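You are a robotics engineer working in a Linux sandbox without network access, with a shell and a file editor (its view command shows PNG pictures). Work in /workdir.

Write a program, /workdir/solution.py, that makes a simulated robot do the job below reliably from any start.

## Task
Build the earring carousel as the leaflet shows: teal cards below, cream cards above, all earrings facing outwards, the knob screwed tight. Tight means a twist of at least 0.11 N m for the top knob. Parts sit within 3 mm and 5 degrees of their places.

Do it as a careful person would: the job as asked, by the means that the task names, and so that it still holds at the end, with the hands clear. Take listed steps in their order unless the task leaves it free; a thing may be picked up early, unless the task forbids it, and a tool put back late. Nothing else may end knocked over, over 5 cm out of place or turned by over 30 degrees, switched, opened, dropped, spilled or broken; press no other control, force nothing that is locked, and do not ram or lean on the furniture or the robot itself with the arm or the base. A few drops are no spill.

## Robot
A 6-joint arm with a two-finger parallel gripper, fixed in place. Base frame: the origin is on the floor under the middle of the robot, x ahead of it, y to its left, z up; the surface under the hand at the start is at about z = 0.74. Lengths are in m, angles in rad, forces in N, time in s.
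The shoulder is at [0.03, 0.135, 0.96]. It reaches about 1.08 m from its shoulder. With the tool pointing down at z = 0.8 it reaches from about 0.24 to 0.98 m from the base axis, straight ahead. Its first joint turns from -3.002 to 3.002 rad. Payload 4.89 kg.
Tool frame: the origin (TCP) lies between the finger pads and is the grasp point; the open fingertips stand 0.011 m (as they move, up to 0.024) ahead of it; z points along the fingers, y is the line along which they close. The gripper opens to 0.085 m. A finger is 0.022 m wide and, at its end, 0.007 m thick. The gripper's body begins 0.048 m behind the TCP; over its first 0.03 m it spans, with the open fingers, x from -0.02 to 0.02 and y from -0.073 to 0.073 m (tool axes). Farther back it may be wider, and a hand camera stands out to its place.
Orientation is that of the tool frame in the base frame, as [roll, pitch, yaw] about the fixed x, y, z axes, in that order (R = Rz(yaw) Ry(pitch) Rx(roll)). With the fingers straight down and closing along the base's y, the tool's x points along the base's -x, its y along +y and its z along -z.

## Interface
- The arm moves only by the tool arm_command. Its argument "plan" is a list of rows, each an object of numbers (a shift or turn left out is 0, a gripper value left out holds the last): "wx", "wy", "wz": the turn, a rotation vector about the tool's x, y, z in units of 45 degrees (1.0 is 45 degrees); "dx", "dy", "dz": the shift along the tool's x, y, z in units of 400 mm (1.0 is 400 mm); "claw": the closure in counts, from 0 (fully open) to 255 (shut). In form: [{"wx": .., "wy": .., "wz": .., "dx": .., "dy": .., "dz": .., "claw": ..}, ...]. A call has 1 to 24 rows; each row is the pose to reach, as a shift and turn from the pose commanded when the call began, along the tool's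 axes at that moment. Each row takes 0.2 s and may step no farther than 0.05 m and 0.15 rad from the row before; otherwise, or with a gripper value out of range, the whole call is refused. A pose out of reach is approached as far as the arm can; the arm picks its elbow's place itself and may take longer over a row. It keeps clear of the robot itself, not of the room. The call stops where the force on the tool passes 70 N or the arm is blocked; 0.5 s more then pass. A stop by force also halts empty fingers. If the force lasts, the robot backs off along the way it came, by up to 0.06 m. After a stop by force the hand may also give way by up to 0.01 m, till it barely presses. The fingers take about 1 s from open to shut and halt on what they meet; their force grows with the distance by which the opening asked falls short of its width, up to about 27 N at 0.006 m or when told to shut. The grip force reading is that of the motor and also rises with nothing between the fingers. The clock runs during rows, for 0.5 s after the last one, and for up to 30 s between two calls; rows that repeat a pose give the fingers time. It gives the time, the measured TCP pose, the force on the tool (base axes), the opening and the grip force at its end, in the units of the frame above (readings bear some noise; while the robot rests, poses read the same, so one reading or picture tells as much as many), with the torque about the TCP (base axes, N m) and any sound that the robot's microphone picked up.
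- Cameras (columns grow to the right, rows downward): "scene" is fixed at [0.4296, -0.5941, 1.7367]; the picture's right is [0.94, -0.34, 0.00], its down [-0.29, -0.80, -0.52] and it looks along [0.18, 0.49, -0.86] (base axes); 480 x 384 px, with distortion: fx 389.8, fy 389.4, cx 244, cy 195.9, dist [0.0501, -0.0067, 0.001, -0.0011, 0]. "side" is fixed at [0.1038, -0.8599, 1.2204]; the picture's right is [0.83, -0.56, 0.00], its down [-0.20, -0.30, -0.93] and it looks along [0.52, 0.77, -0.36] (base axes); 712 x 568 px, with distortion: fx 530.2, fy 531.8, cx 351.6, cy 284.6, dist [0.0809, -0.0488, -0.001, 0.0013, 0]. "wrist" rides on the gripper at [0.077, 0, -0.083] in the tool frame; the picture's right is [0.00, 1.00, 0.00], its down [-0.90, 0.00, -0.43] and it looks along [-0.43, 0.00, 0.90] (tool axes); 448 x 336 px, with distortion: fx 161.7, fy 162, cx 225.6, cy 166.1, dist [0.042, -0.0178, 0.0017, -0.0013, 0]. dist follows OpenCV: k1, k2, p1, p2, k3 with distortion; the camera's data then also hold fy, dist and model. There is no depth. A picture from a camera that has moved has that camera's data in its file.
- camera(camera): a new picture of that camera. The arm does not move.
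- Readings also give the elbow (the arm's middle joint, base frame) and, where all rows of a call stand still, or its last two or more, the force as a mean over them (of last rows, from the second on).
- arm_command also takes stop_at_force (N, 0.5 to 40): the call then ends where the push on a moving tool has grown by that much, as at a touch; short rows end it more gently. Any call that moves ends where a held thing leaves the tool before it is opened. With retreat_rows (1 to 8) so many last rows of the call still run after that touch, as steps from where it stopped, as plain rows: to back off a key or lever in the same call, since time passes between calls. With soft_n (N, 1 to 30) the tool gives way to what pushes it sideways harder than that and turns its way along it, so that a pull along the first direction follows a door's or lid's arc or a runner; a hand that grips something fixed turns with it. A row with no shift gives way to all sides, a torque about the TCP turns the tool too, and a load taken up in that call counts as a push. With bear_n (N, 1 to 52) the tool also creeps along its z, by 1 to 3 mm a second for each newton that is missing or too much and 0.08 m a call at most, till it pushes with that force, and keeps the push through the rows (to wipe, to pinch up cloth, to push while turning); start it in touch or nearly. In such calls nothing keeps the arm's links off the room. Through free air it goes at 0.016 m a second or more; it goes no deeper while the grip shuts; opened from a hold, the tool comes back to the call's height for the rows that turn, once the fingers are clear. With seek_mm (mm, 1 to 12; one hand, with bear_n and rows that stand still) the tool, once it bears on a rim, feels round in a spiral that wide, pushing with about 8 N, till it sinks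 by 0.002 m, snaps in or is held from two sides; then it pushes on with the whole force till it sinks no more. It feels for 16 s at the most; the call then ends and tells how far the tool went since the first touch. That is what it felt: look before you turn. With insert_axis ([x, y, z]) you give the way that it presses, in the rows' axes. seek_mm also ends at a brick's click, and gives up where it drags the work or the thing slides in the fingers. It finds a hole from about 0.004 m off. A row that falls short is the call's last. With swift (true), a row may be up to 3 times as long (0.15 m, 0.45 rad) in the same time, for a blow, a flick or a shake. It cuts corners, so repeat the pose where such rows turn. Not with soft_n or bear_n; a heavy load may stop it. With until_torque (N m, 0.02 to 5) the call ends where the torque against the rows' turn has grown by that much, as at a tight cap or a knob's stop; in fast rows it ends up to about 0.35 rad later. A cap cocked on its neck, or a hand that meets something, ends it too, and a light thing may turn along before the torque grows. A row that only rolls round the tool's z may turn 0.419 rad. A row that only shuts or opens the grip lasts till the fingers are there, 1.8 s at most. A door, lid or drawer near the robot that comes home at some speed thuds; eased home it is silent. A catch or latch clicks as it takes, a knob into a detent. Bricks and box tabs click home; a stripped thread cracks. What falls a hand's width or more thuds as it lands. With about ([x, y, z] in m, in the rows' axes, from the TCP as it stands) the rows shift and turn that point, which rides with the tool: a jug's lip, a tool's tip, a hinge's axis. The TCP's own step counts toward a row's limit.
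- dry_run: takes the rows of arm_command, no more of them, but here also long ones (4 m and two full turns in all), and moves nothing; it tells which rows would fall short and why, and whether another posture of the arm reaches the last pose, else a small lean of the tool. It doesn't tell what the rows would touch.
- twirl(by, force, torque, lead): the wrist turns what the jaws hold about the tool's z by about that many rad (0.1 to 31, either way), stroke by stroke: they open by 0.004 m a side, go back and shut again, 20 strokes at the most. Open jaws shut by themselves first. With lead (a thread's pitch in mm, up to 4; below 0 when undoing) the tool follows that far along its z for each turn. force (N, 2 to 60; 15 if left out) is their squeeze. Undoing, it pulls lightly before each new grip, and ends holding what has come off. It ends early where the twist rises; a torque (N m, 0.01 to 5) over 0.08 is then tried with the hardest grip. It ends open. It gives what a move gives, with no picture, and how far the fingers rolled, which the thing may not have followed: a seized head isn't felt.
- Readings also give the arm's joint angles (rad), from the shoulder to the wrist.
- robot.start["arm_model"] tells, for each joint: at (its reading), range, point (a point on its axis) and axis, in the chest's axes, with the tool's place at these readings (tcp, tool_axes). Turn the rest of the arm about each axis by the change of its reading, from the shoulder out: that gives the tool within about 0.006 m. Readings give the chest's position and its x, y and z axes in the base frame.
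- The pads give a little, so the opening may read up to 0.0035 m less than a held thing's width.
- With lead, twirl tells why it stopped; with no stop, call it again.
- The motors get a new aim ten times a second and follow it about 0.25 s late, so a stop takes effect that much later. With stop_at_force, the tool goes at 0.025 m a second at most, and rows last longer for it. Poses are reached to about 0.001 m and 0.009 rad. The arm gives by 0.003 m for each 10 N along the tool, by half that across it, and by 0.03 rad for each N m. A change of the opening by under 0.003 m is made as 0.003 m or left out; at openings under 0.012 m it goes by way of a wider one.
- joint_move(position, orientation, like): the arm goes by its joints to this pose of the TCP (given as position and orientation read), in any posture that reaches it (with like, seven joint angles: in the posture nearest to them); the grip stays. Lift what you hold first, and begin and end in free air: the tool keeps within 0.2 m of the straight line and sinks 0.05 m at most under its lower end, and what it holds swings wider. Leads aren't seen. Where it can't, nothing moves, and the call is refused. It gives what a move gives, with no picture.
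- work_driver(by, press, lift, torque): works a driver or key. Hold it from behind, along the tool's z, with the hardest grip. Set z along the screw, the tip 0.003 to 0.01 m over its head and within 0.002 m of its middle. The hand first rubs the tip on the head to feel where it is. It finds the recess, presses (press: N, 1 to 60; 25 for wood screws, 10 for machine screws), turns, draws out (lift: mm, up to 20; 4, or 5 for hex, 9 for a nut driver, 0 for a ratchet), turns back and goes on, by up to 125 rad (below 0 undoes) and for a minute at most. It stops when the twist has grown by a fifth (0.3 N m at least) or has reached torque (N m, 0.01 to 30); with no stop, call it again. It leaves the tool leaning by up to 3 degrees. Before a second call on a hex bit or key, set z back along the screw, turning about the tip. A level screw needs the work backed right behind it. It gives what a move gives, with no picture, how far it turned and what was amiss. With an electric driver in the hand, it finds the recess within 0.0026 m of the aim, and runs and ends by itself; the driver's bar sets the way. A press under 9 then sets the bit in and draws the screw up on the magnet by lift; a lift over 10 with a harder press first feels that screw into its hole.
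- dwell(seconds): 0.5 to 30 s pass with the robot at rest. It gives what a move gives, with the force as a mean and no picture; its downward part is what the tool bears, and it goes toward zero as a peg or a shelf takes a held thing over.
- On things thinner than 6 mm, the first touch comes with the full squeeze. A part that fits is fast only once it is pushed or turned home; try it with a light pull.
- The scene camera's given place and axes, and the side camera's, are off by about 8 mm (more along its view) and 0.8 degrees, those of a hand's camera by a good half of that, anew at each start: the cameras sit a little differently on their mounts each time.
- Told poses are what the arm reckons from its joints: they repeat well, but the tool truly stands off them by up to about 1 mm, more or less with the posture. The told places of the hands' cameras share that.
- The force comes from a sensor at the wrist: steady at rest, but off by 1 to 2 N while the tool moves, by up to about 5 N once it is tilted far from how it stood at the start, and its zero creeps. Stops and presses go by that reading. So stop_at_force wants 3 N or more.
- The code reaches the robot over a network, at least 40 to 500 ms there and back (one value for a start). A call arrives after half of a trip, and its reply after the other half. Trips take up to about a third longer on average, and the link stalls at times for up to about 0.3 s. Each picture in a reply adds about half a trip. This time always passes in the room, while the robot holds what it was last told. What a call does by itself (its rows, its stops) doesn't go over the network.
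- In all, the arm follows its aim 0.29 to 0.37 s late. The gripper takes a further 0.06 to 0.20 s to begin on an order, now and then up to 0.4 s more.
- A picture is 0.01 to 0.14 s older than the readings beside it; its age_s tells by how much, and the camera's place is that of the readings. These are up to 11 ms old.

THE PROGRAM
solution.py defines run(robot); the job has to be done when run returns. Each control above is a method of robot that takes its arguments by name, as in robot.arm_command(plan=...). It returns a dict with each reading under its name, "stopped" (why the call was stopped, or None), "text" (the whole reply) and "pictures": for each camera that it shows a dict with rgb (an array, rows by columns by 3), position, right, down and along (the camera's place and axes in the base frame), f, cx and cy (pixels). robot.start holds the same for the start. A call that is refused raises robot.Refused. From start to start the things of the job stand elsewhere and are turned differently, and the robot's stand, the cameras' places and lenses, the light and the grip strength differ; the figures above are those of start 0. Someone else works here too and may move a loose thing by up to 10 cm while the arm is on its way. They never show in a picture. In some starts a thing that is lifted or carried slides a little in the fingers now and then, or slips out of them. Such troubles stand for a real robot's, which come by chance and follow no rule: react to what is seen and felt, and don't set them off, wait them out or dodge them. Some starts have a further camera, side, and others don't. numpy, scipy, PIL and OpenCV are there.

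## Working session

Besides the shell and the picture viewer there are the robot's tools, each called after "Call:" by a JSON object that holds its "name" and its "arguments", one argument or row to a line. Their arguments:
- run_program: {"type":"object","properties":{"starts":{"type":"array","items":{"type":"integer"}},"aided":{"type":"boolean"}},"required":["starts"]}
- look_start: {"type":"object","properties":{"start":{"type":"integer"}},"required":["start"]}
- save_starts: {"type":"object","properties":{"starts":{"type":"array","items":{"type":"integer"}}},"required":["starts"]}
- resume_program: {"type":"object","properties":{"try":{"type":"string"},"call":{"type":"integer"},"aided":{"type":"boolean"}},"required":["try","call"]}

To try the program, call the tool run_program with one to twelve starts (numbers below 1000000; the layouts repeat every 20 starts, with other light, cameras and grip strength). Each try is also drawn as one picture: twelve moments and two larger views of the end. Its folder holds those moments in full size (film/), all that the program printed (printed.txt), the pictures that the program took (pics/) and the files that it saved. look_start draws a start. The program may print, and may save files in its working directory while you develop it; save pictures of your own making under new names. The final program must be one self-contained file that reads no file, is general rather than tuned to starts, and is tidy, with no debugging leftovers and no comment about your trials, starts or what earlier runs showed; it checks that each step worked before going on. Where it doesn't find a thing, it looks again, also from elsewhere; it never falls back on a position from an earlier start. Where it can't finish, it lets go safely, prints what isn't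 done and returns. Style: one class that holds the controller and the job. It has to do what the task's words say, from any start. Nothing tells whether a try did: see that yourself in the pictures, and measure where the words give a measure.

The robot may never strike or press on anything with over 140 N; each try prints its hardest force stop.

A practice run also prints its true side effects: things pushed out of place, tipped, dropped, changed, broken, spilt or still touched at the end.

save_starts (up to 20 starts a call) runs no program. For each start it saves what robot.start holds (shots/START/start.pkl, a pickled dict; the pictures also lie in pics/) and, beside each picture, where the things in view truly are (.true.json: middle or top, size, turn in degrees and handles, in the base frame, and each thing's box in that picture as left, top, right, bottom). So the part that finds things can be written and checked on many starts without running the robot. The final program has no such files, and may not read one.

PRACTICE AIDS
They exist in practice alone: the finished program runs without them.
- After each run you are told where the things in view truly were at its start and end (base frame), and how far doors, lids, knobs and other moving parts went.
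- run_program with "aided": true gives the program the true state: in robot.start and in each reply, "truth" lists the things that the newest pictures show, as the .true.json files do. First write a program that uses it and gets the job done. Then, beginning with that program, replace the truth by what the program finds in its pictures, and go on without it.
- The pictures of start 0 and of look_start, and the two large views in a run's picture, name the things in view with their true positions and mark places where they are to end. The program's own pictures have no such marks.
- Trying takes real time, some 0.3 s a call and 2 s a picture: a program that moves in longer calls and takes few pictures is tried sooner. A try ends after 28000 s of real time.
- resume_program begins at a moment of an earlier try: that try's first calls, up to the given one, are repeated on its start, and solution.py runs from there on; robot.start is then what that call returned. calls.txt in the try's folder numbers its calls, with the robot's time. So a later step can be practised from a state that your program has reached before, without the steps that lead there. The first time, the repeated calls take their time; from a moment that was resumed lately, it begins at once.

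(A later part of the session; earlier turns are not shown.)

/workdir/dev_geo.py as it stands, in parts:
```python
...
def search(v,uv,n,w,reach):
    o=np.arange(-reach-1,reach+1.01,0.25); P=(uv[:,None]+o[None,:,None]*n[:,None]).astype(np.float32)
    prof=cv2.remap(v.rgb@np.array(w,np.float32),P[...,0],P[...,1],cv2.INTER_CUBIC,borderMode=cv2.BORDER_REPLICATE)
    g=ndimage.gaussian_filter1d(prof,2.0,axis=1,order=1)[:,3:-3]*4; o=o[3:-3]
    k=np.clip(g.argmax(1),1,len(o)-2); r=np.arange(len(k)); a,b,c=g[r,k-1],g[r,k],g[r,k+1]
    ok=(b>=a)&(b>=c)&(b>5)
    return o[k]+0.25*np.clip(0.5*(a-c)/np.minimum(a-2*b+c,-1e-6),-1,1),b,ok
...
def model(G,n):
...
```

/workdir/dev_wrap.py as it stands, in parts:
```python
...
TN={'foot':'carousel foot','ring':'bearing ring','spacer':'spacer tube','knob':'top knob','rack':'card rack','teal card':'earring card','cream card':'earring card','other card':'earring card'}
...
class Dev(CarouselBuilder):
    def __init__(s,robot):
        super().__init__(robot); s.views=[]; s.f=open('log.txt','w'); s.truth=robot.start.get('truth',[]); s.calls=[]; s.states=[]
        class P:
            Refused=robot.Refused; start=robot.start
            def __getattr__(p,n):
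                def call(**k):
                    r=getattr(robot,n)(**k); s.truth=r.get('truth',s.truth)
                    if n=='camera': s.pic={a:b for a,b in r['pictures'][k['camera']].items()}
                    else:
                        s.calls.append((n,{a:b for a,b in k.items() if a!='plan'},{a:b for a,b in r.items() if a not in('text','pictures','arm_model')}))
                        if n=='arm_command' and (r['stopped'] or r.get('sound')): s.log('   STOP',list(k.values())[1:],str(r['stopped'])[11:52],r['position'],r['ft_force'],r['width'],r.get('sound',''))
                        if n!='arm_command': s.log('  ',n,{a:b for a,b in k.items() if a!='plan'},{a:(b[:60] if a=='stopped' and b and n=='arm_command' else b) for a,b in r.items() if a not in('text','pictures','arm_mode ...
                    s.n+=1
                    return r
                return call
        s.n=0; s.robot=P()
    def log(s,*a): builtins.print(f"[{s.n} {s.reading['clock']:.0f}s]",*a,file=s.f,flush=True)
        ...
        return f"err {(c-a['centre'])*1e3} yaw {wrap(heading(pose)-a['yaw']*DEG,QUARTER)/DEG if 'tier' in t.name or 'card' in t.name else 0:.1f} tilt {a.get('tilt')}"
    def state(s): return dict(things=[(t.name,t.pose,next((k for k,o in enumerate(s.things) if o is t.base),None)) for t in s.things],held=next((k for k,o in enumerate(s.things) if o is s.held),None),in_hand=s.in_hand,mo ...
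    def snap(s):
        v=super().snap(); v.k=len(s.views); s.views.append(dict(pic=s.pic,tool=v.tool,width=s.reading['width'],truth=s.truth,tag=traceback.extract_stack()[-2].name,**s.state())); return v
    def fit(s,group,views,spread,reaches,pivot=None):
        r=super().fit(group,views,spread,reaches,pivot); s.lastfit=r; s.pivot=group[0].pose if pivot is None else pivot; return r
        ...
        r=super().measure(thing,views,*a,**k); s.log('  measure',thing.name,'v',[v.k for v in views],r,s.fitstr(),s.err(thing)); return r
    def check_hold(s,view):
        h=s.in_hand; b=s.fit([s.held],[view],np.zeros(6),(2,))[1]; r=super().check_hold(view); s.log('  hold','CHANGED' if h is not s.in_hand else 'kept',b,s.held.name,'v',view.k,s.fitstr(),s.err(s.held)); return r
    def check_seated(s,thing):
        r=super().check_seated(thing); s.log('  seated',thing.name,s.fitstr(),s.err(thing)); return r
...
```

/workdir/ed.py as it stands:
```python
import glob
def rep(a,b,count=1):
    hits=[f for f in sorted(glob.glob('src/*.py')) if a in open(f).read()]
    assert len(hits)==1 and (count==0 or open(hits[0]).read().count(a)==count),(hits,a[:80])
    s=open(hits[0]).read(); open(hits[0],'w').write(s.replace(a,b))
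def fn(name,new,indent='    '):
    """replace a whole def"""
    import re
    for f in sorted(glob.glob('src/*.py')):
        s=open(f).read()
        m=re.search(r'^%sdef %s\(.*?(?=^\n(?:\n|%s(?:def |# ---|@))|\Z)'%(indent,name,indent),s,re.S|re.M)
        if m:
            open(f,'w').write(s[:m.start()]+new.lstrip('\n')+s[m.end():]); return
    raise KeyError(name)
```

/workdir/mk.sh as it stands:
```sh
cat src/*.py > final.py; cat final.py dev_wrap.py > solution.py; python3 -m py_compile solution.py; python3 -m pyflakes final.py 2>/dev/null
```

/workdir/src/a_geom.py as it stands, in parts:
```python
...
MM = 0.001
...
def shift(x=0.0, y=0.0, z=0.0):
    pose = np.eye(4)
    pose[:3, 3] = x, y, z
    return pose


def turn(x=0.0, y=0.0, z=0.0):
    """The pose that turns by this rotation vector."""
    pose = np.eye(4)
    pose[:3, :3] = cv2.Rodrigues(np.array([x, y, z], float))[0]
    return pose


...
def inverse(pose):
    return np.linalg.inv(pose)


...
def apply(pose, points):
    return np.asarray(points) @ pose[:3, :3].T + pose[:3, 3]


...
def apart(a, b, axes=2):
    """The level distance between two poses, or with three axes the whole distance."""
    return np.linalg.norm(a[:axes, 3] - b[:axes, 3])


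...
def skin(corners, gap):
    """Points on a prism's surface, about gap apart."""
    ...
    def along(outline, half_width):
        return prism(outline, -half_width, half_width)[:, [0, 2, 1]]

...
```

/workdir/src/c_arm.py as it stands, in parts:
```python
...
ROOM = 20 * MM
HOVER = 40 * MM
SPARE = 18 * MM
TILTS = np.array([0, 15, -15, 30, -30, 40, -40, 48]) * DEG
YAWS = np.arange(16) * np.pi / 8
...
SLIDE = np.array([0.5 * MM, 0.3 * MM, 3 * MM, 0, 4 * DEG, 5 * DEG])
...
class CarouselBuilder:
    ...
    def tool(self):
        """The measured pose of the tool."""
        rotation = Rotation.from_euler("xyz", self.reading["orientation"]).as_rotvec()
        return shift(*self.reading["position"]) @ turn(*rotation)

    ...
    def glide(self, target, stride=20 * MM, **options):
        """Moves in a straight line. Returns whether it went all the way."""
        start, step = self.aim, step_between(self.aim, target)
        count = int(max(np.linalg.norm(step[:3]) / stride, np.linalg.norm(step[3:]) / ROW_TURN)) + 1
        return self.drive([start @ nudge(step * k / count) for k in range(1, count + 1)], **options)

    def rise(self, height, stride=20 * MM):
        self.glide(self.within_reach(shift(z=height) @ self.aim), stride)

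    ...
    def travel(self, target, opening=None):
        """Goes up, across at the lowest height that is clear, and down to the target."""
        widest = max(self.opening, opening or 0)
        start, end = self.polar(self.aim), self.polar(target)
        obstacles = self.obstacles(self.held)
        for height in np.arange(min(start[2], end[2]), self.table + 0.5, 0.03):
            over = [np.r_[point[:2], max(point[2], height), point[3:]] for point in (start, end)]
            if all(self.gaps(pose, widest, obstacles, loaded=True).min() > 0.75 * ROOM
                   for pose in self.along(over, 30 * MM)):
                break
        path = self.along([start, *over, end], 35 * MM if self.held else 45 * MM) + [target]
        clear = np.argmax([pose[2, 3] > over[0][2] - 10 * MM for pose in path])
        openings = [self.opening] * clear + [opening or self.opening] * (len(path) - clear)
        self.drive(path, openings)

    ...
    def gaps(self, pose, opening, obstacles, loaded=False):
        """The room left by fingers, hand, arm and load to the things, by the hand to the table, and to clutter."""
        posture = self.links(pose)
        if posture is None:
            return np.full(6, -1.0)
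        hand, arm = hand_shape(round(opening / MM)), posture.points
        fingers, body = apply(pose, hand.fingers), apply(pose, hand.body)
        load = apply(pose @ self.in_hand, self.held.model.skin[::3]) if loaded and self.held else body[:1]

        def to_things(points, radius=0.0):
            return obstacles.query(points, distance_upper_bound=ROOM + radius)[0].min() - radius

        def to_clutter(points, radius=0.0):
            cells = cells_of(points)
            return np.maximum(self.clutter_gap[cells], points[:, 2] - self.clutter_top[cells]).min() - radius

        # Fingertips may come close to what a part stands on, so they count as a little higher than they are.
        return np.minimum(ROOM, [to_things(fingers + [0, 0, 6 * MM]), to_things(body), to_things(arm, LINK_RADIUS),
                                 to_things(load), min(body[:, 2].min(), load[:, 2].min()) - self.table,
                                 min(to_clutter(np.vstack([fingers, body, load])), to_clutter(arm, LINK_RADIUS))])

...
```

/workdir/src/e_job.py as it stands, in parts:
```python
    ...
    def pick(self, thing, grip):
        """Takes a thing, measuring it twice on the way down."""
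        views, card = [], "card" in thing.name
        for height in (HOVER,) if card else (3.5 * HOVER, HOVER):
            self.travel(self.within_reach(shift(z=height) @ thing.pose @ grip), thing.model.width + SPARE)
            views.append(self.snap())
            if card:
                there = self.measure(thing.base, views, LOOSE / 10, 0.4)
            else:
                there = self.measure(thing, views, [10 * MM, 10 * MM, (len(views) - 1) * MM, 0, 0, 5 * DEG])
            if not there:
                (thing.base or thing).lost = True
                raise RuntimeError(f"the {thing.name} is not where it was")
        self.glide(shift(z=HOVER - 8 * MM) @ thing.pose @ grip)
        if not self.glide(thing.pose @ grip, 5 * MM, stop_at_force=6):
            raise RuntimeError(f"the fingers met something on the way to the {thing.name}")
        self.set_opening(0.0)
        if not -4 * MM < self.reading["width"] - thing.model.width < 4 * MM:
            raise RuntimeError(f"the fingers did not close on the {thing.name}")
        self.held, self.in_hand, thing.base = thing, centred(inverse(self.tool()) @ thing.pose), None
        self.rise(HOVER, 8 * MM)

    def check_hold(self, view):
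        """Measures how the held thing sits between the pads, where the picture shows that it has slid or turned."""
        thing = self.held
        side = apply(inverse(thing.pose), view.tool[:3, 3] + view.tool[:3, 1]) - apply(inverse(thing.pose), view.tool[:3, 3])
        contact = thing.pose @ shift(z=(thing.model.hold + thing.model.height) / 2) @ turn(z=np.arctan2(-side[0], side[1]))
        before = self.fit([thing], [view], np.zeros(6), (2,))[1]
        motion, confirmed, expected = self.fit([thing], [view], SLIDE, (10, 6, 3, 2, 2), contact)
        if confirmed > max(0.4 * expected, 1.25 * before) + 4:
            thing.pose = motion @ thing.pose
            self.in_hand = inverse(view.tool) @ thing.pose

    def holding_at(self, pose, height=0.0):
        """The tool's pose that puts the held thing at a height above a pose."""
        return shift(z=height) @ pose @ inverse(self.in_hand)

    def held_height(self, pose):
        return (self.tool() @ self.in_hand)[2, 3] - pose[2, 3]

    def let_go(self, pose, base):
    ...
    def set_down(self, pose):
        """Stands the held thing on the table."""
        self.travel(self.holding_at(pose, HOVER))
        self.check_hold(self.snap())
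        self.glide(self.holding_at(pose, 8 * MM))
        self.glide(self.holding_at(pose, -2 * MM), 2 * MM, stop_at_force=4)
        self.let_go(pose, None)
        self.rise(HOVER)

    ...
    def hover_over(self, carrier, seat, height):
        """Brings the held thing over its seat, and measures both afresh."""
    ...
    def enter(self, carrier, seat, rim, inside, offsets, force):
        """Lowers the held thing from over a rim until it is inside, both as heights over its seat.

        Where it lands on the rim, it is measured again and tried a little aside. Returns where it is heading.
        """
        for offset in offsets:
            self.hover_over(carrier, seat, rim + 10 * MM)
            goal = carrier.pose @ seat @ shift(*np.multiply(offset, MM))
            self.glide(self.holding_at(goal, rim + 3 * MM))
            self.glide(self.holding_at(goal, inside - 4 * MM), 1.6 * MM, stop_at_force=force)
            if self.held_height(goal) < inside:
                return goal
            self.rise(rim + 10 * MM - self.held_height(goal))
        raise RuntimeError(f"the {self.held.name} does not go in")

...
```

```bash
cd /workdir && cat > e6.py <<'EOF'
from ed import *
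rep("HOVER = 40 * MM\n","HOVER = 40 * MM\nSAG = 20 * MM\n")
rep('''        load = apply(pose @ self.in_hand, self.held.model.skin[::3]) if loaded and self.held else body[:1]
''','''        load = body[:1]
        if loaded and self.held:
            load = apply(pose @ self.in_hand, self.held.model.skin[::3])
            load = np.vstack([load, load - [0, 0, SAG]])
''')
rep('''        path = self.along([start, *over, end], 35 * MM if self.held else 45 * MM) + [target]
''','''        corners = [start, *over, end]
        if self.held:
            legs = [leg for leg in zip(corners, corners[1:]) if np.abs(leg[1] - leg[0]).max() > MM]
            path = [pose for leg in legs for pose in self.along(leg, 35 * MM)] + [target]
        else:
            path = self.along(corners, 45 * MM) + [target]
''')
fn('check_hold','''
    def check_hold(self, view):
        """Measures how the held thing sits between the pads, in case it has slid or turned."""
        thing, start = self.held, self.held.pose
        across = start[:3, :3].T @ view.tool[:3, 1]
        contact = shift(z=(thing.model.hold + thing.model.height) / 2) @ turn(z=np.arctan2(-across[0], across[1]))
        before = self.fit([thing], [view], np.zeros(6), (2,))[1]
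        best = 0.0, start
        for sag in np.arange(0, min(thing.model.height - thing.model.hold, 30 * MM), 6 * MM):
            thing.pose = shift(z=-sag) @ start
            motion, confirmed, expected = self.fit([thing], [view], SLIDE, (6, 3, 2, 2), start @ contact)
            if confirmed > max(0.4 * expected, 1.15 * before, best[0]) + 4:
                best = confirmed, motion @ thing.pose
            if confirmed > 0.75 * expected:
                break
        thing.pose = best[1]
        self.in_hand = inverse(view.tool) @ thing.pose
''')
rep('''        self.rise(HOVER, 8 * MM)

''','''        source, base = thing.pose, None
        self.rise(HOVER, 8 * MM)
        view = self.snap()
        if not card:
            self.check_hold(view)
            if self.held_height(source) < HOVER - 6 * MM:
                self.set_down(source)
                raise RuntimeError(f"the {thing.name} slid in the fingers")

''')
rep('''        self.travel(self.holding_at(pose, HOVER))
        self.check_hold(self.snap())
        self.glide(self.holding_at(pose, 8 * MM))
        self.glide(self.holding_at(pose, -2 * MM), 2 * MM, stop_at_force=4)
''','''        if apart(self.aim, self.holding_at(pose)) > 10 * MM:
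            self.travel(self.holding_at(pose, HOVER))
            self.check_hold(self.snap())
        self.glide(self.holding_at(pose, -2 * MM), 3 * MM, stop_at_force=4)
''')
rep('''            self.hover_over(carrier, seat, rim + 10 * MM)
            goal = carrier.pose @ seat @ shift(*np.multiply(offset, MM))
            self.glide(self.holding_at(goal, rim + 3 * MM))
            self.glide(self.holding_at(goal, inside - 4 * MM), 1.6 * MM, stop_at_force=force)
            if self.held_height(goal) < inside:
                return goal
            self.rise(rim + 10 * MM - self.held_height(goal))
''','''            self.hover_over(carrier, seat, rim + SAG + 8 * MM)
            goal = carrier.pose @ seat @ shift(*np.multiply(offset, MM))
            if self.glide(self.holding_at(goal, rim + 3 * MM), 4 * MM, stop_at_force=force + 2):
                self.glide(self.holding_at(goal, inside - 4 * MM), 1.6 * MM, stop_at_force=force)
            if self.held_height(goal) < inside:
                return goal
            self.rise(rim + SAG + 8 * MM - self.held_height(goal))
''')
EOF
python3 e6.py && python3 - <<'EOF'
s=open('/workdir/dev_wrap.py').read()
s=s.replace("""                    s.n+=1
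""","""                    s.n+=1
                    if n=='twirl': s.log('   TEXT',r['text'][:260].replace(chr(10),' '),[(a['name'],a['centre'],a['yaw'],a.get('tilt')) for a in s.truth if a['name'] in('top knob','small tier','large tier','carousel foot')])
                    if n!='camera' and 'truth' in r: s.watch(r)
""")
s=s.replace("""    def state(s):""","""    def watch(s,r):
        T=shift(*r['position'])@turn(*Rotation.from_euler('xyz',r['orientation']).as_rotvec())
        if s.held:
            t=s.held; m=[a for a in s.truth if a['name']==TN.get(t.name,t.name)]
            if m:
                c=apply(T@s.in_hand,[0,0,t.model.height/2]); a=min(m,key=lambda a:np.linalg.norm(np.array(a['centre'])-c))
                d=np.r_[apply(inverse(T),a['centre'])*1e3,a.get('tilt',0)]
                if s.was is None: s.was=d; s.t0=r['clock']
                elif np.abs(d-s.was)[:3].max()>1.6 or abs(d-s.was)[3]>2.5:
                    s.log('   SLIDE',t.name,'world',T[:3,:3]@(d-s.was)[:3],'tilt',s.was[3],'->',d[3],'at',a['centre'],'after',round(r['clock']-s.t0,1),'w',r['width']); s.was=d
        else: s.was=None
    def state(s):""")
s=s.replace("s.n=0; s.robot=P()","s.n=0; s.was=None; s.robot=P()")
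s=s.replace("""r=super().check_hold(view); s.log('  hold','CHANGED' if h is not s.in_hand else 'kept',""","""r=super().check_hold(view); s.log('  hold','CHANGED' if not np.allclose(h,s.in_hand) else 'kept',""")
s=s.replace("""    def check_seated(s""","""    def rise(s,*a,**k):
        if s.held and s.was is None: s.watch(s.reading)
        return super().rise(*a,**k)
    def check_seated(s""")
open('/workdir/dev_wrap.py','w').write(s)
EOF
sh mk.sh; cat > an.py <<'EOF'
import sys,glob,re
for run in sys.argv[1:]:
  for d in sorted(glob.glob(f'runs/{run}*'),key=lambda d:int(d.split('start')[1])):
    print('==',d[5:])
    try: L=open(d+'/log.txt').read().split('\n')
    except: continue
    for l in L:
        if re.search('SLIDE|PRINT|STOP|TEXT|real|False|Error|Exit|CHANGED',l) and not re.search(r'STOP \[(10|4|5)\]|measure foot.*False',l): print(re.sub(r'\s+',' ',l)[:210])
EOF
```

```text
(no output)
```

Call:
{"name": "run_program", "arguments": {
  "starts": [1,2,3,4,5,6],
  "aided": true
}}

```text
start 1: the program ran to its end; ended at 476 s after 221 calls; force stops 0; side effects: ec spacer is still touched; picture: runs/013_start1/film.png
truly, at the start (base frame, m): carousel foot middle [0.522, -0.202, 0.842], turned 178.0 degrees; bearing ring middle [0.617, 0.223, 0.745], turned 160.0 degrees; spacer tube middle [0.598, 0.156, 0.767], turned -3.0 degrees; large tier middle [0.545, 0.011, 0.76], turned 19.0 degrees; earring card middle [0.684, 0.153, 0.782], turned -89.0 degrees; earring card middle [0.688, -0.051, 0.782], turned -89.0 degrees; earring card middle [0.743, -0.382, 0.782], turned -90.0 degrees; earring card middle [0.743, -0.45, 0.782], turned -90.0 degrees; small tier middle [0.613, -0.374, 0.775], turned -78.0 degrees; earring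 card middle [0.685, 0.085, 0.782], turned -89.0 degrees; earring card middle [0.69, -0.119, 0.782], turned -89.0 degrees; earring card middle [0.743, -0.314, 0.782], turned -90.0 degrees; earring card middle [0.743, -0.586, 0.782], turned -90.0 degrees; top knob middle [0.594, -0.634, 0.749], turned 8.0 degrees; earring card middle [0.687, 0.017, 0.782], turned -89.0 degrees; card rack middle [0.689, 0.017, 0.751], turned -89.0 degrees
truly, at the end (base frame, m): carousel foot middle [0.522, -0.202, 0.842], turned 178.0 degrees; bearing ring middle [0.522, -0.201, 0.761], turned 135.0 degrees; spacer tube middle [0.522, -0.201, 1.003], turned -26.0 degrees; large tier middle [0.523, -0.201, 0.786], turned 20.0 degrees; earring card middle [0.58, -0.182, 0.806], turned 110.0 degrees; earring card middle [0.465, -0.221, 0.806], turned -70.0 degrees; earring card middle [0.502, -0.144, 0.806], turned -160.0 degrees; earring card middle [0.543, -0.258, 0.806], turned 20.0 degrees; small tier middle [0.613, -0.374, 0.775], turned -78.0 degrees; earring card middle [0.685, 0.085, 0.782], turned -89.0 degrees; earring card middle [0.689, -0.119, 0.782], turned -89.0 degrees; earring card middle [0.744, -0.314, 0.782], turned -90.0 degrees; earring card middle [0.743, -0.586, 0.782], turned -90.0 degrees; top knob middle [0.594, -0.634, 0.749], turned 8.0 degrees; earring card middle [0.686, 0.017, 0.782], turned -89.0 degrees; card rack middle [0.688, 0.017, 0.751], turned -89.0 degrees
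Setback at the spacer: the spacer does not go in.
, another exception occurred:

Traceback (most recent call last):
  File "solution.py", line 1344, in run
    try: B.build()
         ~~~~~~~^^
  File "solution.py", line 1259, in build
    self.recover()
    ~~~~~~~~~~~~^^
  File "solution.py", line 1239, in recover
    raise SystemExit
SystemExit

start 2: the program ran to its end; ended at 161 s after 63 calls; force stops 0; side effects: ec low is still touched; picture: runs/013_start2/film.png
truly, at the start (base frame, m): carousel foot middle [0.647, -0.149, 0.842], turned 2.0 degrees; bearing ring middle [0.723, 0.202, 0.745], turned 168.0 degrees; spacer tube middle [0.861, 0.309, 0.767], turned -126.0 degrees; large tier middle [0.653, 0.041, 0.76], turned -77.0 degrees; earring card middle [0.846, 0.191, 0.782], turned -90.0 degrees; earring card middle [0.847, -0.013, 0.782], turned -90.0 degrees; earring card middle [0.863, -0.262, 0.782], turned -89.0 degrees; earring card middle [0.864, -0.33, 0.782], turned -89.0 degrees; small tier middle [0.7, -0.381, 0.775], turned -73.0 degrees; earring card middle [0.846, 0.123, 0.782], turned -90.0 degrees; earring card middle [0.848, -0.081, 0.782], turned -90.0 degrees; earring card middle [0.861, -0.194, 0.782], turned -89.0 degrees; earring card middle [0.867, -0.466, 0.782], turned -89.0 degrees; top knob middle [0.682, -0.49, 0.749], turned 146.0 degrees
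truly, at the end (base frame, m): carousel foot middle [0.647, -0.149, 0.842], turned 2.0 degrees; bearing ring middle [0.647, -0.149, 0.761], turned 162.0 degrees; spacer tube middle [0.861, 0.309, 0.767], turned -126.0 degrees; large tier middle [0.647, -0.149, 0.786], turned -67.0 degrees; earring card middle [0.846, 0.191, 0.782], turned -90.0 degrees; earring card middle [0.847, -0.013, 0.782], turned -90.0 degrees; earring card middle [0.863, -0.262, 0.782], turned -89.0 degrees; earring card middle [0.864, -0.33, 0.782], turned -89.0 degrees; small tier middle [0.7, -0.381, 0.775], turned -73.0 degrees; earring card middle [0.846, 0.123, 0.782], turned -90.0 degrees; earring card middle [0.848, -0.081, 0.782], turned -90.0 degrees; earring card middle [0.861, -0.194, 0.782], turned -89.0 degrees; earring card middle [0.867, -0.466, 0.782], turned -89.0 degrees; top knob middle [0.682, -0.49, 0.749], turned 146.0 degrees; earring card middle [0.847, 0.055, 0.782], turned -90.0 degrees; card rack middle [0.866, -0.33, 0.751], turned -89.0 degrees
Setback at the large tier: the large tier sticks on the rod.
, another exception occurred:

Traceback (most recent call last):
  File "solution.py", line 1344, in run
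    try: B.build()
         ~~~~~~~^^
  File "solution.py", line 1259, in build
    self.recover()
    ~~~~~~~~~~~~^^
  File "solution.py", line 1239, in recover
    raise SystemExit
SystemExit

start 3: the program ran to its end; ended at 863 s after 402 calls; force stops 0; side effects: none; picture: runs/013_start3/film.png
truly, at the start (base frame, m): carousel foot middle [0.628, -0.001, 0.842], turned -95.0 degrees; bearing ring middle [0.637, 0.35, 0.745], turned 12.0 degrees; spacer tube middle [0.492, 0.218, 0.767], turned 173.0 degrees; large tier middle [0.62, 0.18, 0.76], turned -84.0 degrees; earring card middle [0.758, 0.251, 0.782], turned -85.0 degrees; earring card middle [0.777, 0.048, 0.782], turned -85.0 degrees; earring card middle [0.693, -0.202, 0.782], turned -80.0 degrees; earring card middle [0.704, -0.269, 0.782], turned -80.0 degrees; small tier middle [0.485, -0.2, 0.775], turned 87.0 degrees; earring card middle [0.765, 0.184, 0.782], turned -85.0 degrees; earring card middle [0.783, -0.019, 0.782], turned -85.0 degrees; earring card middle [0.681, -0.135, 0.782], turned -80.0 degrees; earring card middle [0.727, -0.403, 0.782], turned -80.0 degrees; top knob middle [0.539, -0.379, 0.749], turned -95.0 degrees; card rack middle [0.706, -0.269, 0.751], turned -80.0 degrees; earring card middle [0.716, -0.336, 0.782], turned -80.0 degrees
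truly, at the end (base frame, m): carousel foot middle [0.628, -0.001, 0.842], turned -95.0 degrees; bearing ring middle [0.628, -0.001, 0.761], turned 23.0 degrees; spacer tube middle [0.628, -0.001, 0.834], turned 179.0 degrees; large tier middle [0.628, -0.001, 0.786], turned -90.0 degrees; earring card middle [0.567, -0.002, 0.806], turned -90.0 degrees; earring card middle [0.689, -0.001, 0.806], turned 90.0 degrees; earring card middle [0.628, 0.059, 0.806], turned 180.0 degrees; earring card middle [0.627, -0.062, 0.806], turned 0.0 degrees; small tier middle [0.627, -0.001, 0.896], turned 90.0 degrees; earring card middle [0.628, -0.044, 0.901], turned 0.0 degrees; earring card middle [0.626, 0.041, 0.901], turned -180.0 degrees; earring card middle [0.669, 0.0, 0.901], turned 90.0 degrees; earring card middle [0.585, -0.002, 0.901], turned -90.0 degrees; top knob middle [0.628, -0.001, 0.945], turned -49.0 degrees; earring card middle [0.771, 0.116, 0.782], turned -85.0 degrees; card rack middle [0.773, 0.116, 0.751], turned -85.0 degrees
The knob could not be seen in its place.
The carousel is built.

start 4: the program ran to its end; ended at 783 s after 351 calls; force stops 0; side effects: none; picture: runs/013_start4/film.png
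truly, at the start (base frame, m): carousel foot middle [0.591, -0.166, 0.842], turned -94.0 degrees; bearing ring middle [0.609, 0.195, 0.745], turned 50.0 degrees; spacer tube middle [0.55, 0.229, 0.767], turned -92.0 degrees; large tier middle [0.591, 0.057, 0.76], turned 89.0 degrees; earring card middle [0.754, 0.245, 0.782], turned -78.0 degrees; earring card middle [0.797, 0.046, 0.782], turned -78.0 degrees; earring card middle [0.752, -0.28, 0.782], turned -86.0 degrees; earring card middle [0.756, -0.348, 0.782], turned -86.0 degrees; small tier middle [0.54, -0.413, 0.775], turned 1.0 degrees; earring card middle [0.768, 0.179, 0.782], turned -78.0 degrees; earring card middle [0.811, -0.021, 0.782], turned -78.0 degrees; earring card middle [0.747, -0.213, 0.782], turned -86.0 degrees; earring card middle [0.766, -0.484, 0.782], turned -86.0 degrees; top knob middle [0.743, -0.62, 0.749], turned 9.0 degrees
truly, at the end (base frame, m): carousel foot middle [0.591, -0.166, 0.842], turned -94.0 degrees; bearing ring middle [0.59, -0.166, 0.761], turned -22.0 degrees; spacer tube middle [0.59, -0.166, 0.834], turned -91.0 degrees; large tier middle [0.59, -0.166, 0.786], turned 67.0 degrees; earring card middle [0.613, -0.111, 0.806], turned 157.0 degrees; earring card middle [0.566, -0.222, 0.806], turned -23.0 degrees; earring card middle [0.646, -0.189, 0.806], turned 67.0 degrees; earring card middle [0.534, -0.143, 0.806], turned -113.0 degrees; small tier middle [0.59, -0.166, 0.896], turned -23.0 degrees; earring card middle [0.629, -0.183, 0.901], turned 67.0 degrees; earring card middle [0.573, -0.205, 0.901], turned -23.0 degrees; earring card middle [0.607, -0.127, 0.901], turned 157.0 degrees; earring card middle [0.551, -0.15, 0.901], turned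 -113.0 degrees; top knob middle [0.591, -0.166, 0.945], turned 61.0 degrees; earring card middle [0.781, 0.112, 0.782], turned -78.0 degrees; card rack middle [0.783, 0.112, 0.751], turned -78.0 degrees
Setback at the large tier: the arm stopped in row 9: the held thing left the tool; the commanded pose is now the measured one.
The cream card could not be seen in its place.
The carousel is built.

start 5: the program ran to its end; ended at 647 s after 277 calls; force stops 0; side effects: none; picture: runs/013_start5/film.png
truly, at the start (base frame, m): carousel foot middle [0.632, -0.101, 0.842], turned 21.0 degrees; bearing ring middle [1.007, 0.184, 0.745], turned -172.0 degrees; spacer tube middle [0.677, 0.358, 0.767], turned -74.0 degrees; large tier middle [0.575, 0.157, 0.76], turned -152.0 degrees; earring card middle [0.819, 0.391, 0.782], turned -79.0 degrees; earring card middle [0.857, 0.191, 0.782], turned -79.0 degrees; earring card middle [0.847, -0.141, 0.782], turned -95.0 degrees; earring card middle [0.841, -0.209, 0.782], turned -95.0 degrees; small tier middle [0.635, -0.289, 0.775], turned -122.0 degrees; earring card middle [0.831, 0.325, 0.782], turned -79.0 degrees; earring card middle [0.87, 0.124, 0.782], turned -79.0 degrees; earring card middle [0.853, -0.074, 0.782], turned -95.0 degrees; earring card middle [0.83, -0.345, 0.782], turned -95.0 degrees; top knob middle [0.751, -0.44, 0.749], turned 165.0 degrees; earring card middle [0.844, 0.258, 0.782], turned -79.0 degrees; card rack middle [0.846, 0.258, 0.751], turned -79.0 degrees
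truly, at the end (base frame, m): carousel foot middle [0.632, -0.101, 0.842], turned 21.0 degrees; bearing ring middle [0.632, -0.101, 0.761], turned -157.0 degrees; spacer tube middle [0.632, -0.101, 0.834], turned -78.0 degrees; large tier middle [0.632, -0.101, 0.786], turned -160.0 degrees; earring card middle [0.688, -0.079, 0.806], turned 110.0 degrees; earring card middle [0.574, -0.121, 0.806], turned -70.0 degrees; earring card middle [0.611, -0.044, 0.806], turned -160.0 degrees; earring card middle [0.651, -0.158, 0.806], turned 20.0 degrees; small tier middle [0.632, -0.101, 0.896], turned -70.0 degrees; earring card middle [0.647, -0.141, 0.901], turned 20.0 degrees; earring card middle [0.616, -0.062, 0.901], turned -160.0 degrees; earring card middle [0.671, -0.087, 0.901], turned 110.0 degrees; earring card middle [0.592, -0.116, 0.901], turned -70.0 degrees; top knob middle [0.632, -0.101, 0.945], turned -126.0 degrees; card rack middle [0.843, -0.209, 0.751], turned -95.0 degrees; earring card middle [0.836, -0.277, 0.782], turned -95.0 degrees
The carousel is built.

start 6: the program ran to its end; ended at 261 s after 102 calls; force stops 0; side effects: none; picture: runs/013_start6/film.png
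truly, at the start (base frame, m): carousel foot middle [0.585, -0.198, 0.842], turned -90.0 degrees; bearing ring middle [0.86, -0.101, 0.745], turned -102.0 degrees; spacer tube middle [0.666, -0.052, 0.767], turned -161.0 degrees; large tier middle [0.518, -0.015, 0.76], turned -93.0 degrees; earring card middle [0.724, 0.147, 0.782], turned -84.0 degrees; earring card middle [0.747, -0.056, 0.782], turned -84.0 degrees; earring card middle [0.727, -0.364, 0.782], turned -90.0 degrees; earring card middle [0.727, -0.432, 0.782], turned -90.0 degrees; small tier middle [0.619, -0.365, 0.775], turned -176.0 degrees; earring card middle [0.731, 0.079, 0.782], turned -84.0 degrees; earring card middle [0.754, -0.123, 0.782], turned -84.0 degrees; earring card middle [0.728, -0.296, 0.782], turned -90.0 degrees; earring card middle [0.727, -0.568, 0.782], turned -90.0 degrees; top knob middle [0.433, -0.296, 0.749], turned 113.0 degrees; earring card middle [0.739, 0.012, 0.782], turned -84.0 degrees; card rack middle [0.741, 0.012, 0.751], turned -84.0 degrees
truly, at the end (base frame, m): carousel foot middle [0.585, -0.198, 0.842], turned -90.0 degrees; bearing ring middle [0.75, -0.175, 0.745], turned -75.0 degrees; spacer tube middle [0.666, -0.052, 0.767], turned -161.0 degrees; large tier middle [0.518, -0.015, 0.76], turned -93.0 degrees; earring card middle [0.724, 0.147, 0.782], turned -84.0 degrees; earring card middle [0.745, -0.056, 0.782], turned -84.0 degrees; earring card middle [0.727, -0.364, 0.782], turned -90.0 degrees; earring card middle [0.727, -0.432, 0.782], turned -90.0 degrees; small tier middle [0.619, -0.365, 0.775], turned -176.0 degrees; earring card middle [0.73, 0.079, 0.782], turned -84.0 degrees; earring card middle [0.753, -0.123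, 0.782], turned -84.0 degrees; earring card middle [0.728, -0.296, 0.782], turned -90.0 degrees; earring card middle [0.727, -0.568, 0.782], turned -90.0 degrees; top knob middle [0.433, -0.296, 0.749], turned 113.0 degrees; earring card middle [0.738, 0.012, 0.782], turned -84.0 degrees; card rack middle [0.74, 0.012, 0.751], turned -84.0 degrees
Setback at the ring: the arm stopped in row 16: the held thing left the tool; the commanded pose is now the measured one.
Setback at the ring: the ring is not where it was.
Setback at the ring: the ring is not where it was.
Setback at the ring: the ring is not where it was.
Setback at the ring: the ring is not where it was.
Not done: the ring, the large tier, teal card 1, teal card 2, teal card 3, teal card 4, the spacer, the small tier, the knob, cream card 1, cream card 2, cream card 3, cream card 4
```

```bash
cd /workdir; python3 an.py 013_start1 013_start2 013_start6 | cut -c1-190 | awk 'NR<75'
```

```text
== 013_start1
[150 349s] hold CHANGED 32 spacer v 45 42/48 move [ 0.3 0.1 3.4 -0. -8.9 1.7] err [ 0.6 1.8 -2.5] yaw 0.0 tilt 0
[151 349s] SLIDE spacer world [-0.6 0.1 -1. ] tilt 0.0 -> 9.0 at [0.52, -0.204, 1.005] after 8.3 w 0.0212
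[154 359s] STOP [8] row 7: the force on the tool changed by a [0.5176, -0.2064, 1.0006] [0.6, -1.1, -0.9] 0.0212 
[159 367s] STOP [8] row 7: the force on the tool changed by a [0.5172, -0.2058, 1.0005] [0.2, -0.4, -0.9] 0.0212 
[164 375s] STOP [8] row 7: the force on the tool changed by a [0.5178, -0.2056, 1.0005] [0.6, -1.3, -0.7] 0.0212 
[169 384s] STOP [8] row 7: the force on the tool changed by a [0.5166, -0.2053, 1.0005] [0.1, 0.1, -1.1] 0.0212 
[174 393s] STOP [8] row 7: the force on the tool changed by a [0.5164, -0.2065, 1.0007] [0.6, -1.4, -1.0] 0.0212 
[179 401s] STOP [8] row 7: the force on the tool changed by a [0.5167, -0.2077, 1.001] [0.3, -1.0, -0.4] 0.0212 
[184 410s] STOP [8] row 7: the force on the tool changed by a [0.5182, -0.2075, 1.0005] [0.8, -0.8, -0.4] 0.0212 
[189 419s] STOP [8] row 7: the force on the tool changed by a [0.5186, -0.207, 1.0007] [1.3, -1.0, -0.8] 0.0212 
[194 428s] STOP [8] row 7: the force on the tool changed by a [0.5155, -0.2047, 1.0008] [0.2, -1.1, 0.0] 0.0212 
[199 437s] STOP [8] row 7: the force on the tool changed by a [0.5149, -0.2068, 1.0008] [0.2, -0.1, -1.2] 0.0212 
[204 445s] STOP [8] row 7: the force on the tool changed by a [0.516, -0.209, 1.0009] [0.2, -1.0, -0.9] 0.0212 
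[209 454s] STOP [8] row 7: the force on the tool changed by a [0.5187, -0.2086, 1.0007] [0.7, -0.5, -0.8] 0.0212 
[214 462s] STOP [8] row 7: the force on the tool changed by a [0.5192, -0.2064, 1.0002] [0.9, 0.0, -0.4] 0.0212 
[219 471s] STOP [8] row 14: the force on the tool changed by [0.5198, -0.2035, 0.9882] [2.0, 1.5, -0.8] 0.0212 
[221 476s] PRINT Setback at the spacer: the spacer does not go in.
 raise RuntimeError(f"the {self.held.name} does not go in")
RuntimeError: the spacer does not go in
 raise SystemExit
SystemExit
[221 476s] real 736 cpu 53 pics 60
== 013_start2
[36 100s] hold CHANGED 22 ring v 15 32/106 move [ 0. 0.3 -0.6 0. -7.2 -1.4] err [ 0.5 0.1 -0.3] yaw 0.0 tilt 0
[55 139s] hold CHANGED 161 large tier v 20 9/380 move [-0.3 -0.1 11.9 0. -6.3 9.3] err [ 0.6 -0.1 -0. ] yaw 0.3 tilt 0
[59 147s] SLIDE large tier world [-1.1 -0. -5.4] tilt 0.0 -> 3.0 at [0.646, -0.149, 0.939] after 13.6 w 0.0308
[60 151s] SLIDE large tier world [0.4 0.2 0.5] tilt 3.0 -> 0.0 at [0.647, -0.149, 0.786] after 20.9 w 0.0308
[63 161s] PRINT Setback at the large tier: the large tier sticks on the rod.
 raise RuntimeError(f"the {name} sticks on the rod")
RuntimeError: the large tier sticks on the rod
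 raise SystemExit
SystemExit
[63 161s] real 246 cpu 37 pics 22
== 013_start6
[79 209s] STOP [] row 16: the held thing left the tool; the [0.7081, -0.1624, 1.0171] [-2.3, 1.4, -1.7] 0.0 
[80 209s] SLIDE ring world [ 41.8 -5.1 -249.5] tilt 0.0 -> 0.0 at [0.75, -0.175, 0.745] after 7.1 w 0.0
[80 214s] PRINT Setback at the ring: the arm stopped in row 16: the held thing left the tool; the commanded pose is now the measured one.
[86 227s] measure ring v [39] False 22/39 move [ 0.7 -0.7 0. 0. 0. -0.1] err [0.4 0.5 1. ] yaw 0.0 tilt 0
[86 227s] PRINT Setback at the ring: the ring is not where it was.
[91 238s] measure ring v [41] False 22/38 move [ 0.5 -0.9 0. 0. 0. 0. ] err [0.4 0.6 1. ] yaw 0.0 tilt 0
[91 238s] PRINT Setback at the ring: the ring is not where it was.
[96 248s] measure ring v [43] False 22/39 move [ 0.6 -0.5 0. 0. 0. -0. ] err [0.3 0.2 1. ] yaw 0.0 tilt 0
[96 248s] PRINT Setback at the ring: the ring is not where it was.
[101 258s] measure ring v [45] False 21/38 move [ 0.4 -0.1 0. 0. 0. -0.1] err [ 0.8 -0. 1. ] yaw 0.0 tilt 0
[101 258s] PRINT Setback at the ring: the ring is not where it was.
[102 261s] PRINT Not done: the ring, the large tier, teal card 1, teal card 2, teal card 3, teal card 4, the spacer, the small tier, the knob, cream card 1, cream card 2, cream card 3, cream
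[102 261s] real 317 cpu 58 pics 46
```

```bash
cd /workdir && python3 an.py 013_start3 013_start4 013_start5 | grep -v "CHANGED" | cut -c1-330; grep -h "twirl" runs/013_start3/log.txt | cut -c1-500
```

```text
== 013_start3
[40 101s] SLIDE ring world [-0.3 -0.2 -0.4] tilt 0.0 -> 9.0 at [0.628, -0.001, 0.928] after 14.6 w 0.0313
[41 105s] SLIDE ring world [-0.2 -0.7 0.1] tilt 9.0 -> 5.0 at [0.628, -0.001, 0.762] after 22.1 w 0.031
[191 408s] SLIDE knob world [-0.2 -0.1 0.8] tilt 0.0 -> 3.0 at [0.626, -0.001, 0.957] after 11.7 w 0.0256
[197 418s] SLIDE knob world [ 0.6 0.2 -0.4] tilt 3.0 -> 0.0 at [0.627, -0.001, 0.951] after 21.6 w 0.0256
[208 436s] TEXT clock: 500.5 position: [0.6293, -0.0005, 0.9656] orientation: [-3.1, 0.042, 0.328] ft_force: [0.4, 0.1, 0.8] mean force: [0.39, -0.02, 0.77] ft_torque: [-0.01, 0.06, 0.0] width: 0.0389 finger_fo
[215 512s] PRINT The knob could not be seen in its place.
[265 605s] measure small tier v [78] False 52/108 move [-0.3 0.2 0. 0. 0. -0.4] err [0.3 0.4 0.3] yaw 0.4 tilt 0
[266 605s] SLIDE cream card world [-0.4 -0.5 -0.1] tilt 2.0 -> 5.0 at [0.51, -0.004, 0.928] after 14.8 w 0.0022
[270 614s] SLIDE cream card world [ 1.3 -0.1 -0.5] tilt 5.0 -> 30.0 at [0.768, -0.149, 1.106] after 22.6 w 0.0022
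[309 690s] SLIDE cream card world [-1. 0.2 0.2] tilt 30.0 -> 0.0 at [0.628, 0.041, 0.945] after 99.1 w 0.0022
[330 735s] STOP [3] row 5: the force on the tool changed by a [0.6672, 0.0086, 0.9623] [-0.2, 0.8, 0.4] 0.0022 
[334 740s] measure small tier v [106] False 49/97 move [-0.1 0.3 0. 0. 0. -0.1] err [0.6 3.1 0.3] yaw 0.2 tilt 0
[335 740s] SLIDE cream card world [ 0.9 -1.3 -0.2] tilt 1.0 -> 5.0 at [0.512, -0.003, 0.961] after 25.5 w 0.0022
[340 751s] SLIDE cream card world [-0.3 -0. -0.1] tilt 5.0 -> 30.0 at [0.768, -0.149, 1.106] after 34.4 w 0.0022
[376 816s] SLIDE cream card world [ 1.4 -0.3 0.7] tilt 30.0 -> 0.0 at [0.67, 0.003, 1.004] after 101.7 w 0.0022
[379 826s] STOP [3] row 4: the force on the tool changed by a [0.6681, 0.0108, 0.9623] [-0.2, 1.0, 0.2] 0.0022 
[384 834s] STOP [3] row 5: the force on the tool changed by a [0.6677, 0.0073, 0.9618] [-0.5, 0.9, 0.1] 0.0022 
[389 842s] STOP [3] row 6: the force on the tool changed by a [0.6677, 0.0125, 0.9619] [0.1, 0.8, 0.4] 0.0022 
[402 862s] PRINT The carousel is built.
[402 862s] real 1527 cpu 82 pics 133
== 013_start4
[54 134s] STOP [] row 9: the held thing left the tool; the [0.5879, 0.0488, 1.028] [-1.7, 1.3, 0.6] 0.0 
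[55 134s] SLIDE large tier world [ 0.9 -2.7 -248. ] tilt 0.0 -> 0.0 at [0.592, 0.055, 0.76] after 5.0 w 0.0
[55 137s] PRINT Setback at the large tier: the arm stopped in row 9: the held thing left the tool; the commanded pose is now the measured one.
[104 236s] SLIDE teal card world [0.1 2.3 0.3] tilt 1.0 -> 0.0 at [0.696, -0.223, 0.913] after 7.8 w 0.0019
[223 472s] SLIDE knob world [ 0.6 -0.5 -0.1] tilt 0.0 -> 3.0 at [0.59, -0.165, 0.957] after 20.4 w 0.0255
[249 515s] SLIDE knob world [ 0.4 0.2 -0.6] tilt 3.0 -> 0.0 at [0.591, -0.166, 0.947] after 63.5 w 0.0255
[250 517s] TEXT clock: 583.8 position: [0.5904, -0.1672, 0.9643] orientation: [-3.098, 0.023, -0.089] ft_force: [-0.1, -0.1, -0.3] mean force: [-0.06, -0.15, -0.12] ft_torque: [0.01, -0.03, -0.01] width: 0.0385
[286 652s] STOP [3] row 6: the force on the tool changed by a [0.5701, -0.2017, 0.9619] [-0.5, -0.2, 1.8] 0.0019 
[291 660s] STOP [3] row 5: the force on the tool changed by a [0.5715, -0.2018, 0.9619] [0.1, 1.0, 1.8] 0.0019 
[312 694s] SLIDE cream card world [-0.9 1.4 -5.7] tilt 2.0 -> 1.0 at [0.724, -0.032, 0.966] after 7.9 w 0.0019
[315 707s] STOP [3] row 3: the force on the tool changed by a [0.6302, -0.1763, 0.9677] [1.2, 0.0, -0.2] 0.0019 
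[321 714s] SLIDE cream card world [-1.6 0.7 -0.7] tilt 1.0 -> 1.0 at [0.628, -0.182, 0.902] after 23.7 w 0.0019
[332 744s] PRINT The cream card could not be seen in its place.
[351 783s] PRINT The carousel is built.
[351 783s] real 1402 cpu 72 pics 97
== 013_start5
[41 105s] SLIDE ring world [1.2 1.4 0.6] tilt 1.0 -> 2.0 at [0.632, -0.1, 0.762] after 23.0 w 0.0311
[76 188s] STOP [3] row 5: the force on the tool changed by a [0.6835, -0.0724, 0.8668] [-0.8, -1.2, 0.8] 0.0019 
[195 422s] TEXT clock: 486.9 position: [0.6316, -0.1004, 0.9637] orientation: [3.127, -0.002, -0.005] ft_force: [0.2, -0.2, 0.3] mean force: [-0.01, -0.29, 0.27] ft_torque: [0.05, 0.02, 0.0] width: 0.0389 finge
[229 554s] SLIDE cream card world [1.7 0.1 0.7] tilt 2.0 -> 0.0 at [0.645, -0.14, 0.945] after 10.2 w 0.0019
[277 646s] PRINT The carousel is built.
[277 646s] real 1094 cpu 62 pics 80
[207 436s]    twirl {'by': 25, 'force': 15, 'torque': 0.16, 'lead': 1.0} {'stopped': None, 'position': [0.6293, -0.0005, 0.9656], 'ft_force': [0.4, 0.1, 0.8], 'mean force': [0.39, -0.02, 0.77], 'ft_torque': [-0.01, 0.06, 0.0], 'width': 0.0389, 'finger_force': 0.1, 'fingers rolled': 18.151, 'strokes': 7}
```

```bash
cd /workdir && grep -v "spot\|calib" runs/013_start6/log.txt | cut -c1-150 | sed -n '1,26p'; grep -c spot runs/013_start6/log.txt; grep "spot\|calib" runs/013_start6/log.txt | cut -c1-90 | sed -n '7,32p'; python3 - <<'EOF'
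import pickle
L=pickle.load(open('runs/013_start5/log.pkl','rb'))
for n,k,r in L['calls']:
    if n=='twirl': print([t for t in r['truth'] if t['name'] in('top knob','carousel foot')]); print([a for a in r])
EOF
grep twirl runs/013_start5/calls.txt
```

```text
[67 184s]   measure rack v [32] True 56/56 move [-0.5 -0.2  0.   0.   0.   0.1] err [-0.   0.6  1.5] yaw 0.0 tilt 0
[69 189s]   measure rack v [33] True 54/54 move [-0.3 -0.2  0.   0.   0.  -0.1] err [-0.3  0.6  1.5] yaw 0.0 tilt 0
[69 189s] found ['t', 'c', 'o', 't', 'c', 'c', 't', 't', 'o', 'c']
[69 189s]     foot err [-0.1  0.5  0.5] yaw 0.0 tilt 0
[69 189s]     small tier err [-0.5 -0.   1. ] yaw -0.3 tilt 0
[69 189s]     large tier err [0.4 0.6 1. ] yaw 0.1 tilt 0
[69 189s]     rack err [ 12.  444.6   1.5] yaw 0.0 tilt 0
[69 189s]     rack err [-0.3  0.6  1.5] yaw 0.0 tilt 0
[69 189s]     ring err [-0.2 -0.7  1. ] yaw 0.0 tilt 0
[69 189s]     spacer err [-0.6  0.7  1.5] yaw 0.0 tilt 0
[69 189s]     knob err [-0.7 -1.1  1. ] yaw 0.0 tilt 0
[69 189s] PICK ring tilt 40 gyaw -90.0 roll 1.5 span 0.69 gaps [20. 20. 20. 20. 20. 20.]
[72 197s]   measure ring v [34] True 83/101 move [1.3 0.5 0.  0.  0.  2. ] err [ 1.1 -0.2  1. ] yaw 0.0 tilt 0
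[74 200s]   measure ring v [34, 35] True 181/202 move [ 0.1 -0.4 -0.9  0.   0.   3. ] err [ 1.2 -0.6  0.1] yaw 0.0 tilt 0
[79 209s]   hold kept 35 ring v 36 30/37 move [ 0.   0.6  0.5  0.   3.3 -1.6] err [-0.4  0.1 -0.3] yaw 0.0 tilt 0
[79 209s]   picked w 0.0308 err [-0.4  0.1 -0.3] yaw 0.0 tilt 0
[79 209s]   ENTER roll 1.2 gaps [11.  14.5 20.  20.  20.  20. ] held err [-0.4  0.1 -0.3] yaw 0.0 tilt 0
[79 209s]    STOP [] row 16: the held thing left the tool; the [0.7081, -0.1624, 1.0171] [-2.3, 1.4, -1.7] 0.0 
[80 209s]    SLIDE ring world [  41.8   -5.1 -249.5] tilt 0.0 -> 0.0 at [0.75, -0.175, 0.745] after 7.1 w 0.0
[80 214s] PRINT Setback at the ring: the arm stopped in row 16: the held thing left the tool; the commanded pose is now the measured one.
[84 221s] PICK ring tilt 0 gyaw -90.0 roll 1.1 span 0.6 gaps [ 9.5  8.2 20.  20.  20.   4. ]
[86 227s]   measure ring v [39] False 22/39 move [ 0.7 -0.7  0.   0.   0.  -0.1] err [0.4 0.5 1. ] yaw 0.0 tilt 0
[86 227s] PRINT Setback at the ring: the ring is not where it was.
[89 233s] PICK ring tilt 0 gyaw -90.0 roll 1.1 span 0.6 gaps [ 9.4  8.  20.  20.  20.   4. ]
[91 238s]   measure ring v [41] False 22/38 move [ 0.5 -0.9  0.   0.   0.   0. ] err [0.4 0.6 1. ] yaw 0.0 tilt 0
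[91 238s] PRINT Setback at the ring: the ring is not where it was.
23
[23 67s]   spot large tier 0.8 err [-8.8  0.6  0. ] yaw 0.3 tilt 0
[23 67s]   calib 1.0 [ 0.9  6.1  5.1 -1.3 -7.5  4.4] 0.7401
[23 67s]   spot rack 0.97 
[23 67s]   spot rack 0.97 
[23 67s]   spot rack 0.91 
[29 91s]   calib 0.96 [ 0.6  3.2  2.3 -8.7 -7.2  5.4] 0.741
[29 91s]   spot ring 0.94 err [-0.2 -0.7  1. ] yaw 0.0 tilt 0
[29 91s]   spot spacer 0.81 err [-0.6  0.7  1.5] yaw 0.0 tilt 0
[29 91s]   spot knob 0.6 err [424.7 194.5   1. ] yaw 0.0 tilt 0
[29 91s]   spot spacer 0.81 err [-0.6  0.7  1.5] yaw 0.0 tilt 0
[29 91s]   spot knob 0.25 err [231.8 245.    1. ] yaw 0.0 tilt 0
[29 91s]   spot knob 0.0 err [-433.  296. -740.] yaw 0.0 tilt 0
[45 131s]   spot knob 0.24 err [-0.5 -0.8  1. ] yaw 0.0 tilt 0
[65 171s]   spot knob 0.55 err [-0.7 -1.1  1. ] yaw 0.0 tilt 0
[82 217s]   spot ring 0.38 err [0.8 0.  1. ] yaw 0.0 tilt 0
[84 221s]   spot ring 0.73 err [0.4 0.5 1. ] yaw 0.0 tilt 0
[89 233s]   spot ring 0.53 err [0.4 0.6 1. ] yaw 0.0 tilt 0
[94 243s]   spot ring 0.58 err [0.3 0.2 1. ] yaw 0.0 tilt 0
[99 253s]   spot ring 0.58 err [ 0.8 -0.   1. ] yaw 0.0 tilt 0
[{'name': 'carousel foot', 'centre': [0.632, -0.101, 0.842], 'size': [0.14, 0.14, 0.203], 'yaw': 21.0, 'tilt': 0, 'foot_top_z': [0.74, 0.943]}, {'name': 'top knob', 'centre': [0.632, -0.101, 0.945], 'size': [0.026, 0.026, 0.018], 'yaw': -126.0, 'tilt': 0, 'foot_top_z': [0.936, 0.954]}]
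['stopped', 'clock', 'position', 'orientation', 'ft_force', 'mean force', 'ft_torque', 'width', 'finger_force', 'joint angles', 'elbow', 'chest position', 'chest axes', 'fingers rolled', 'strokes', 'truth']
195 486.9 s twirl
```

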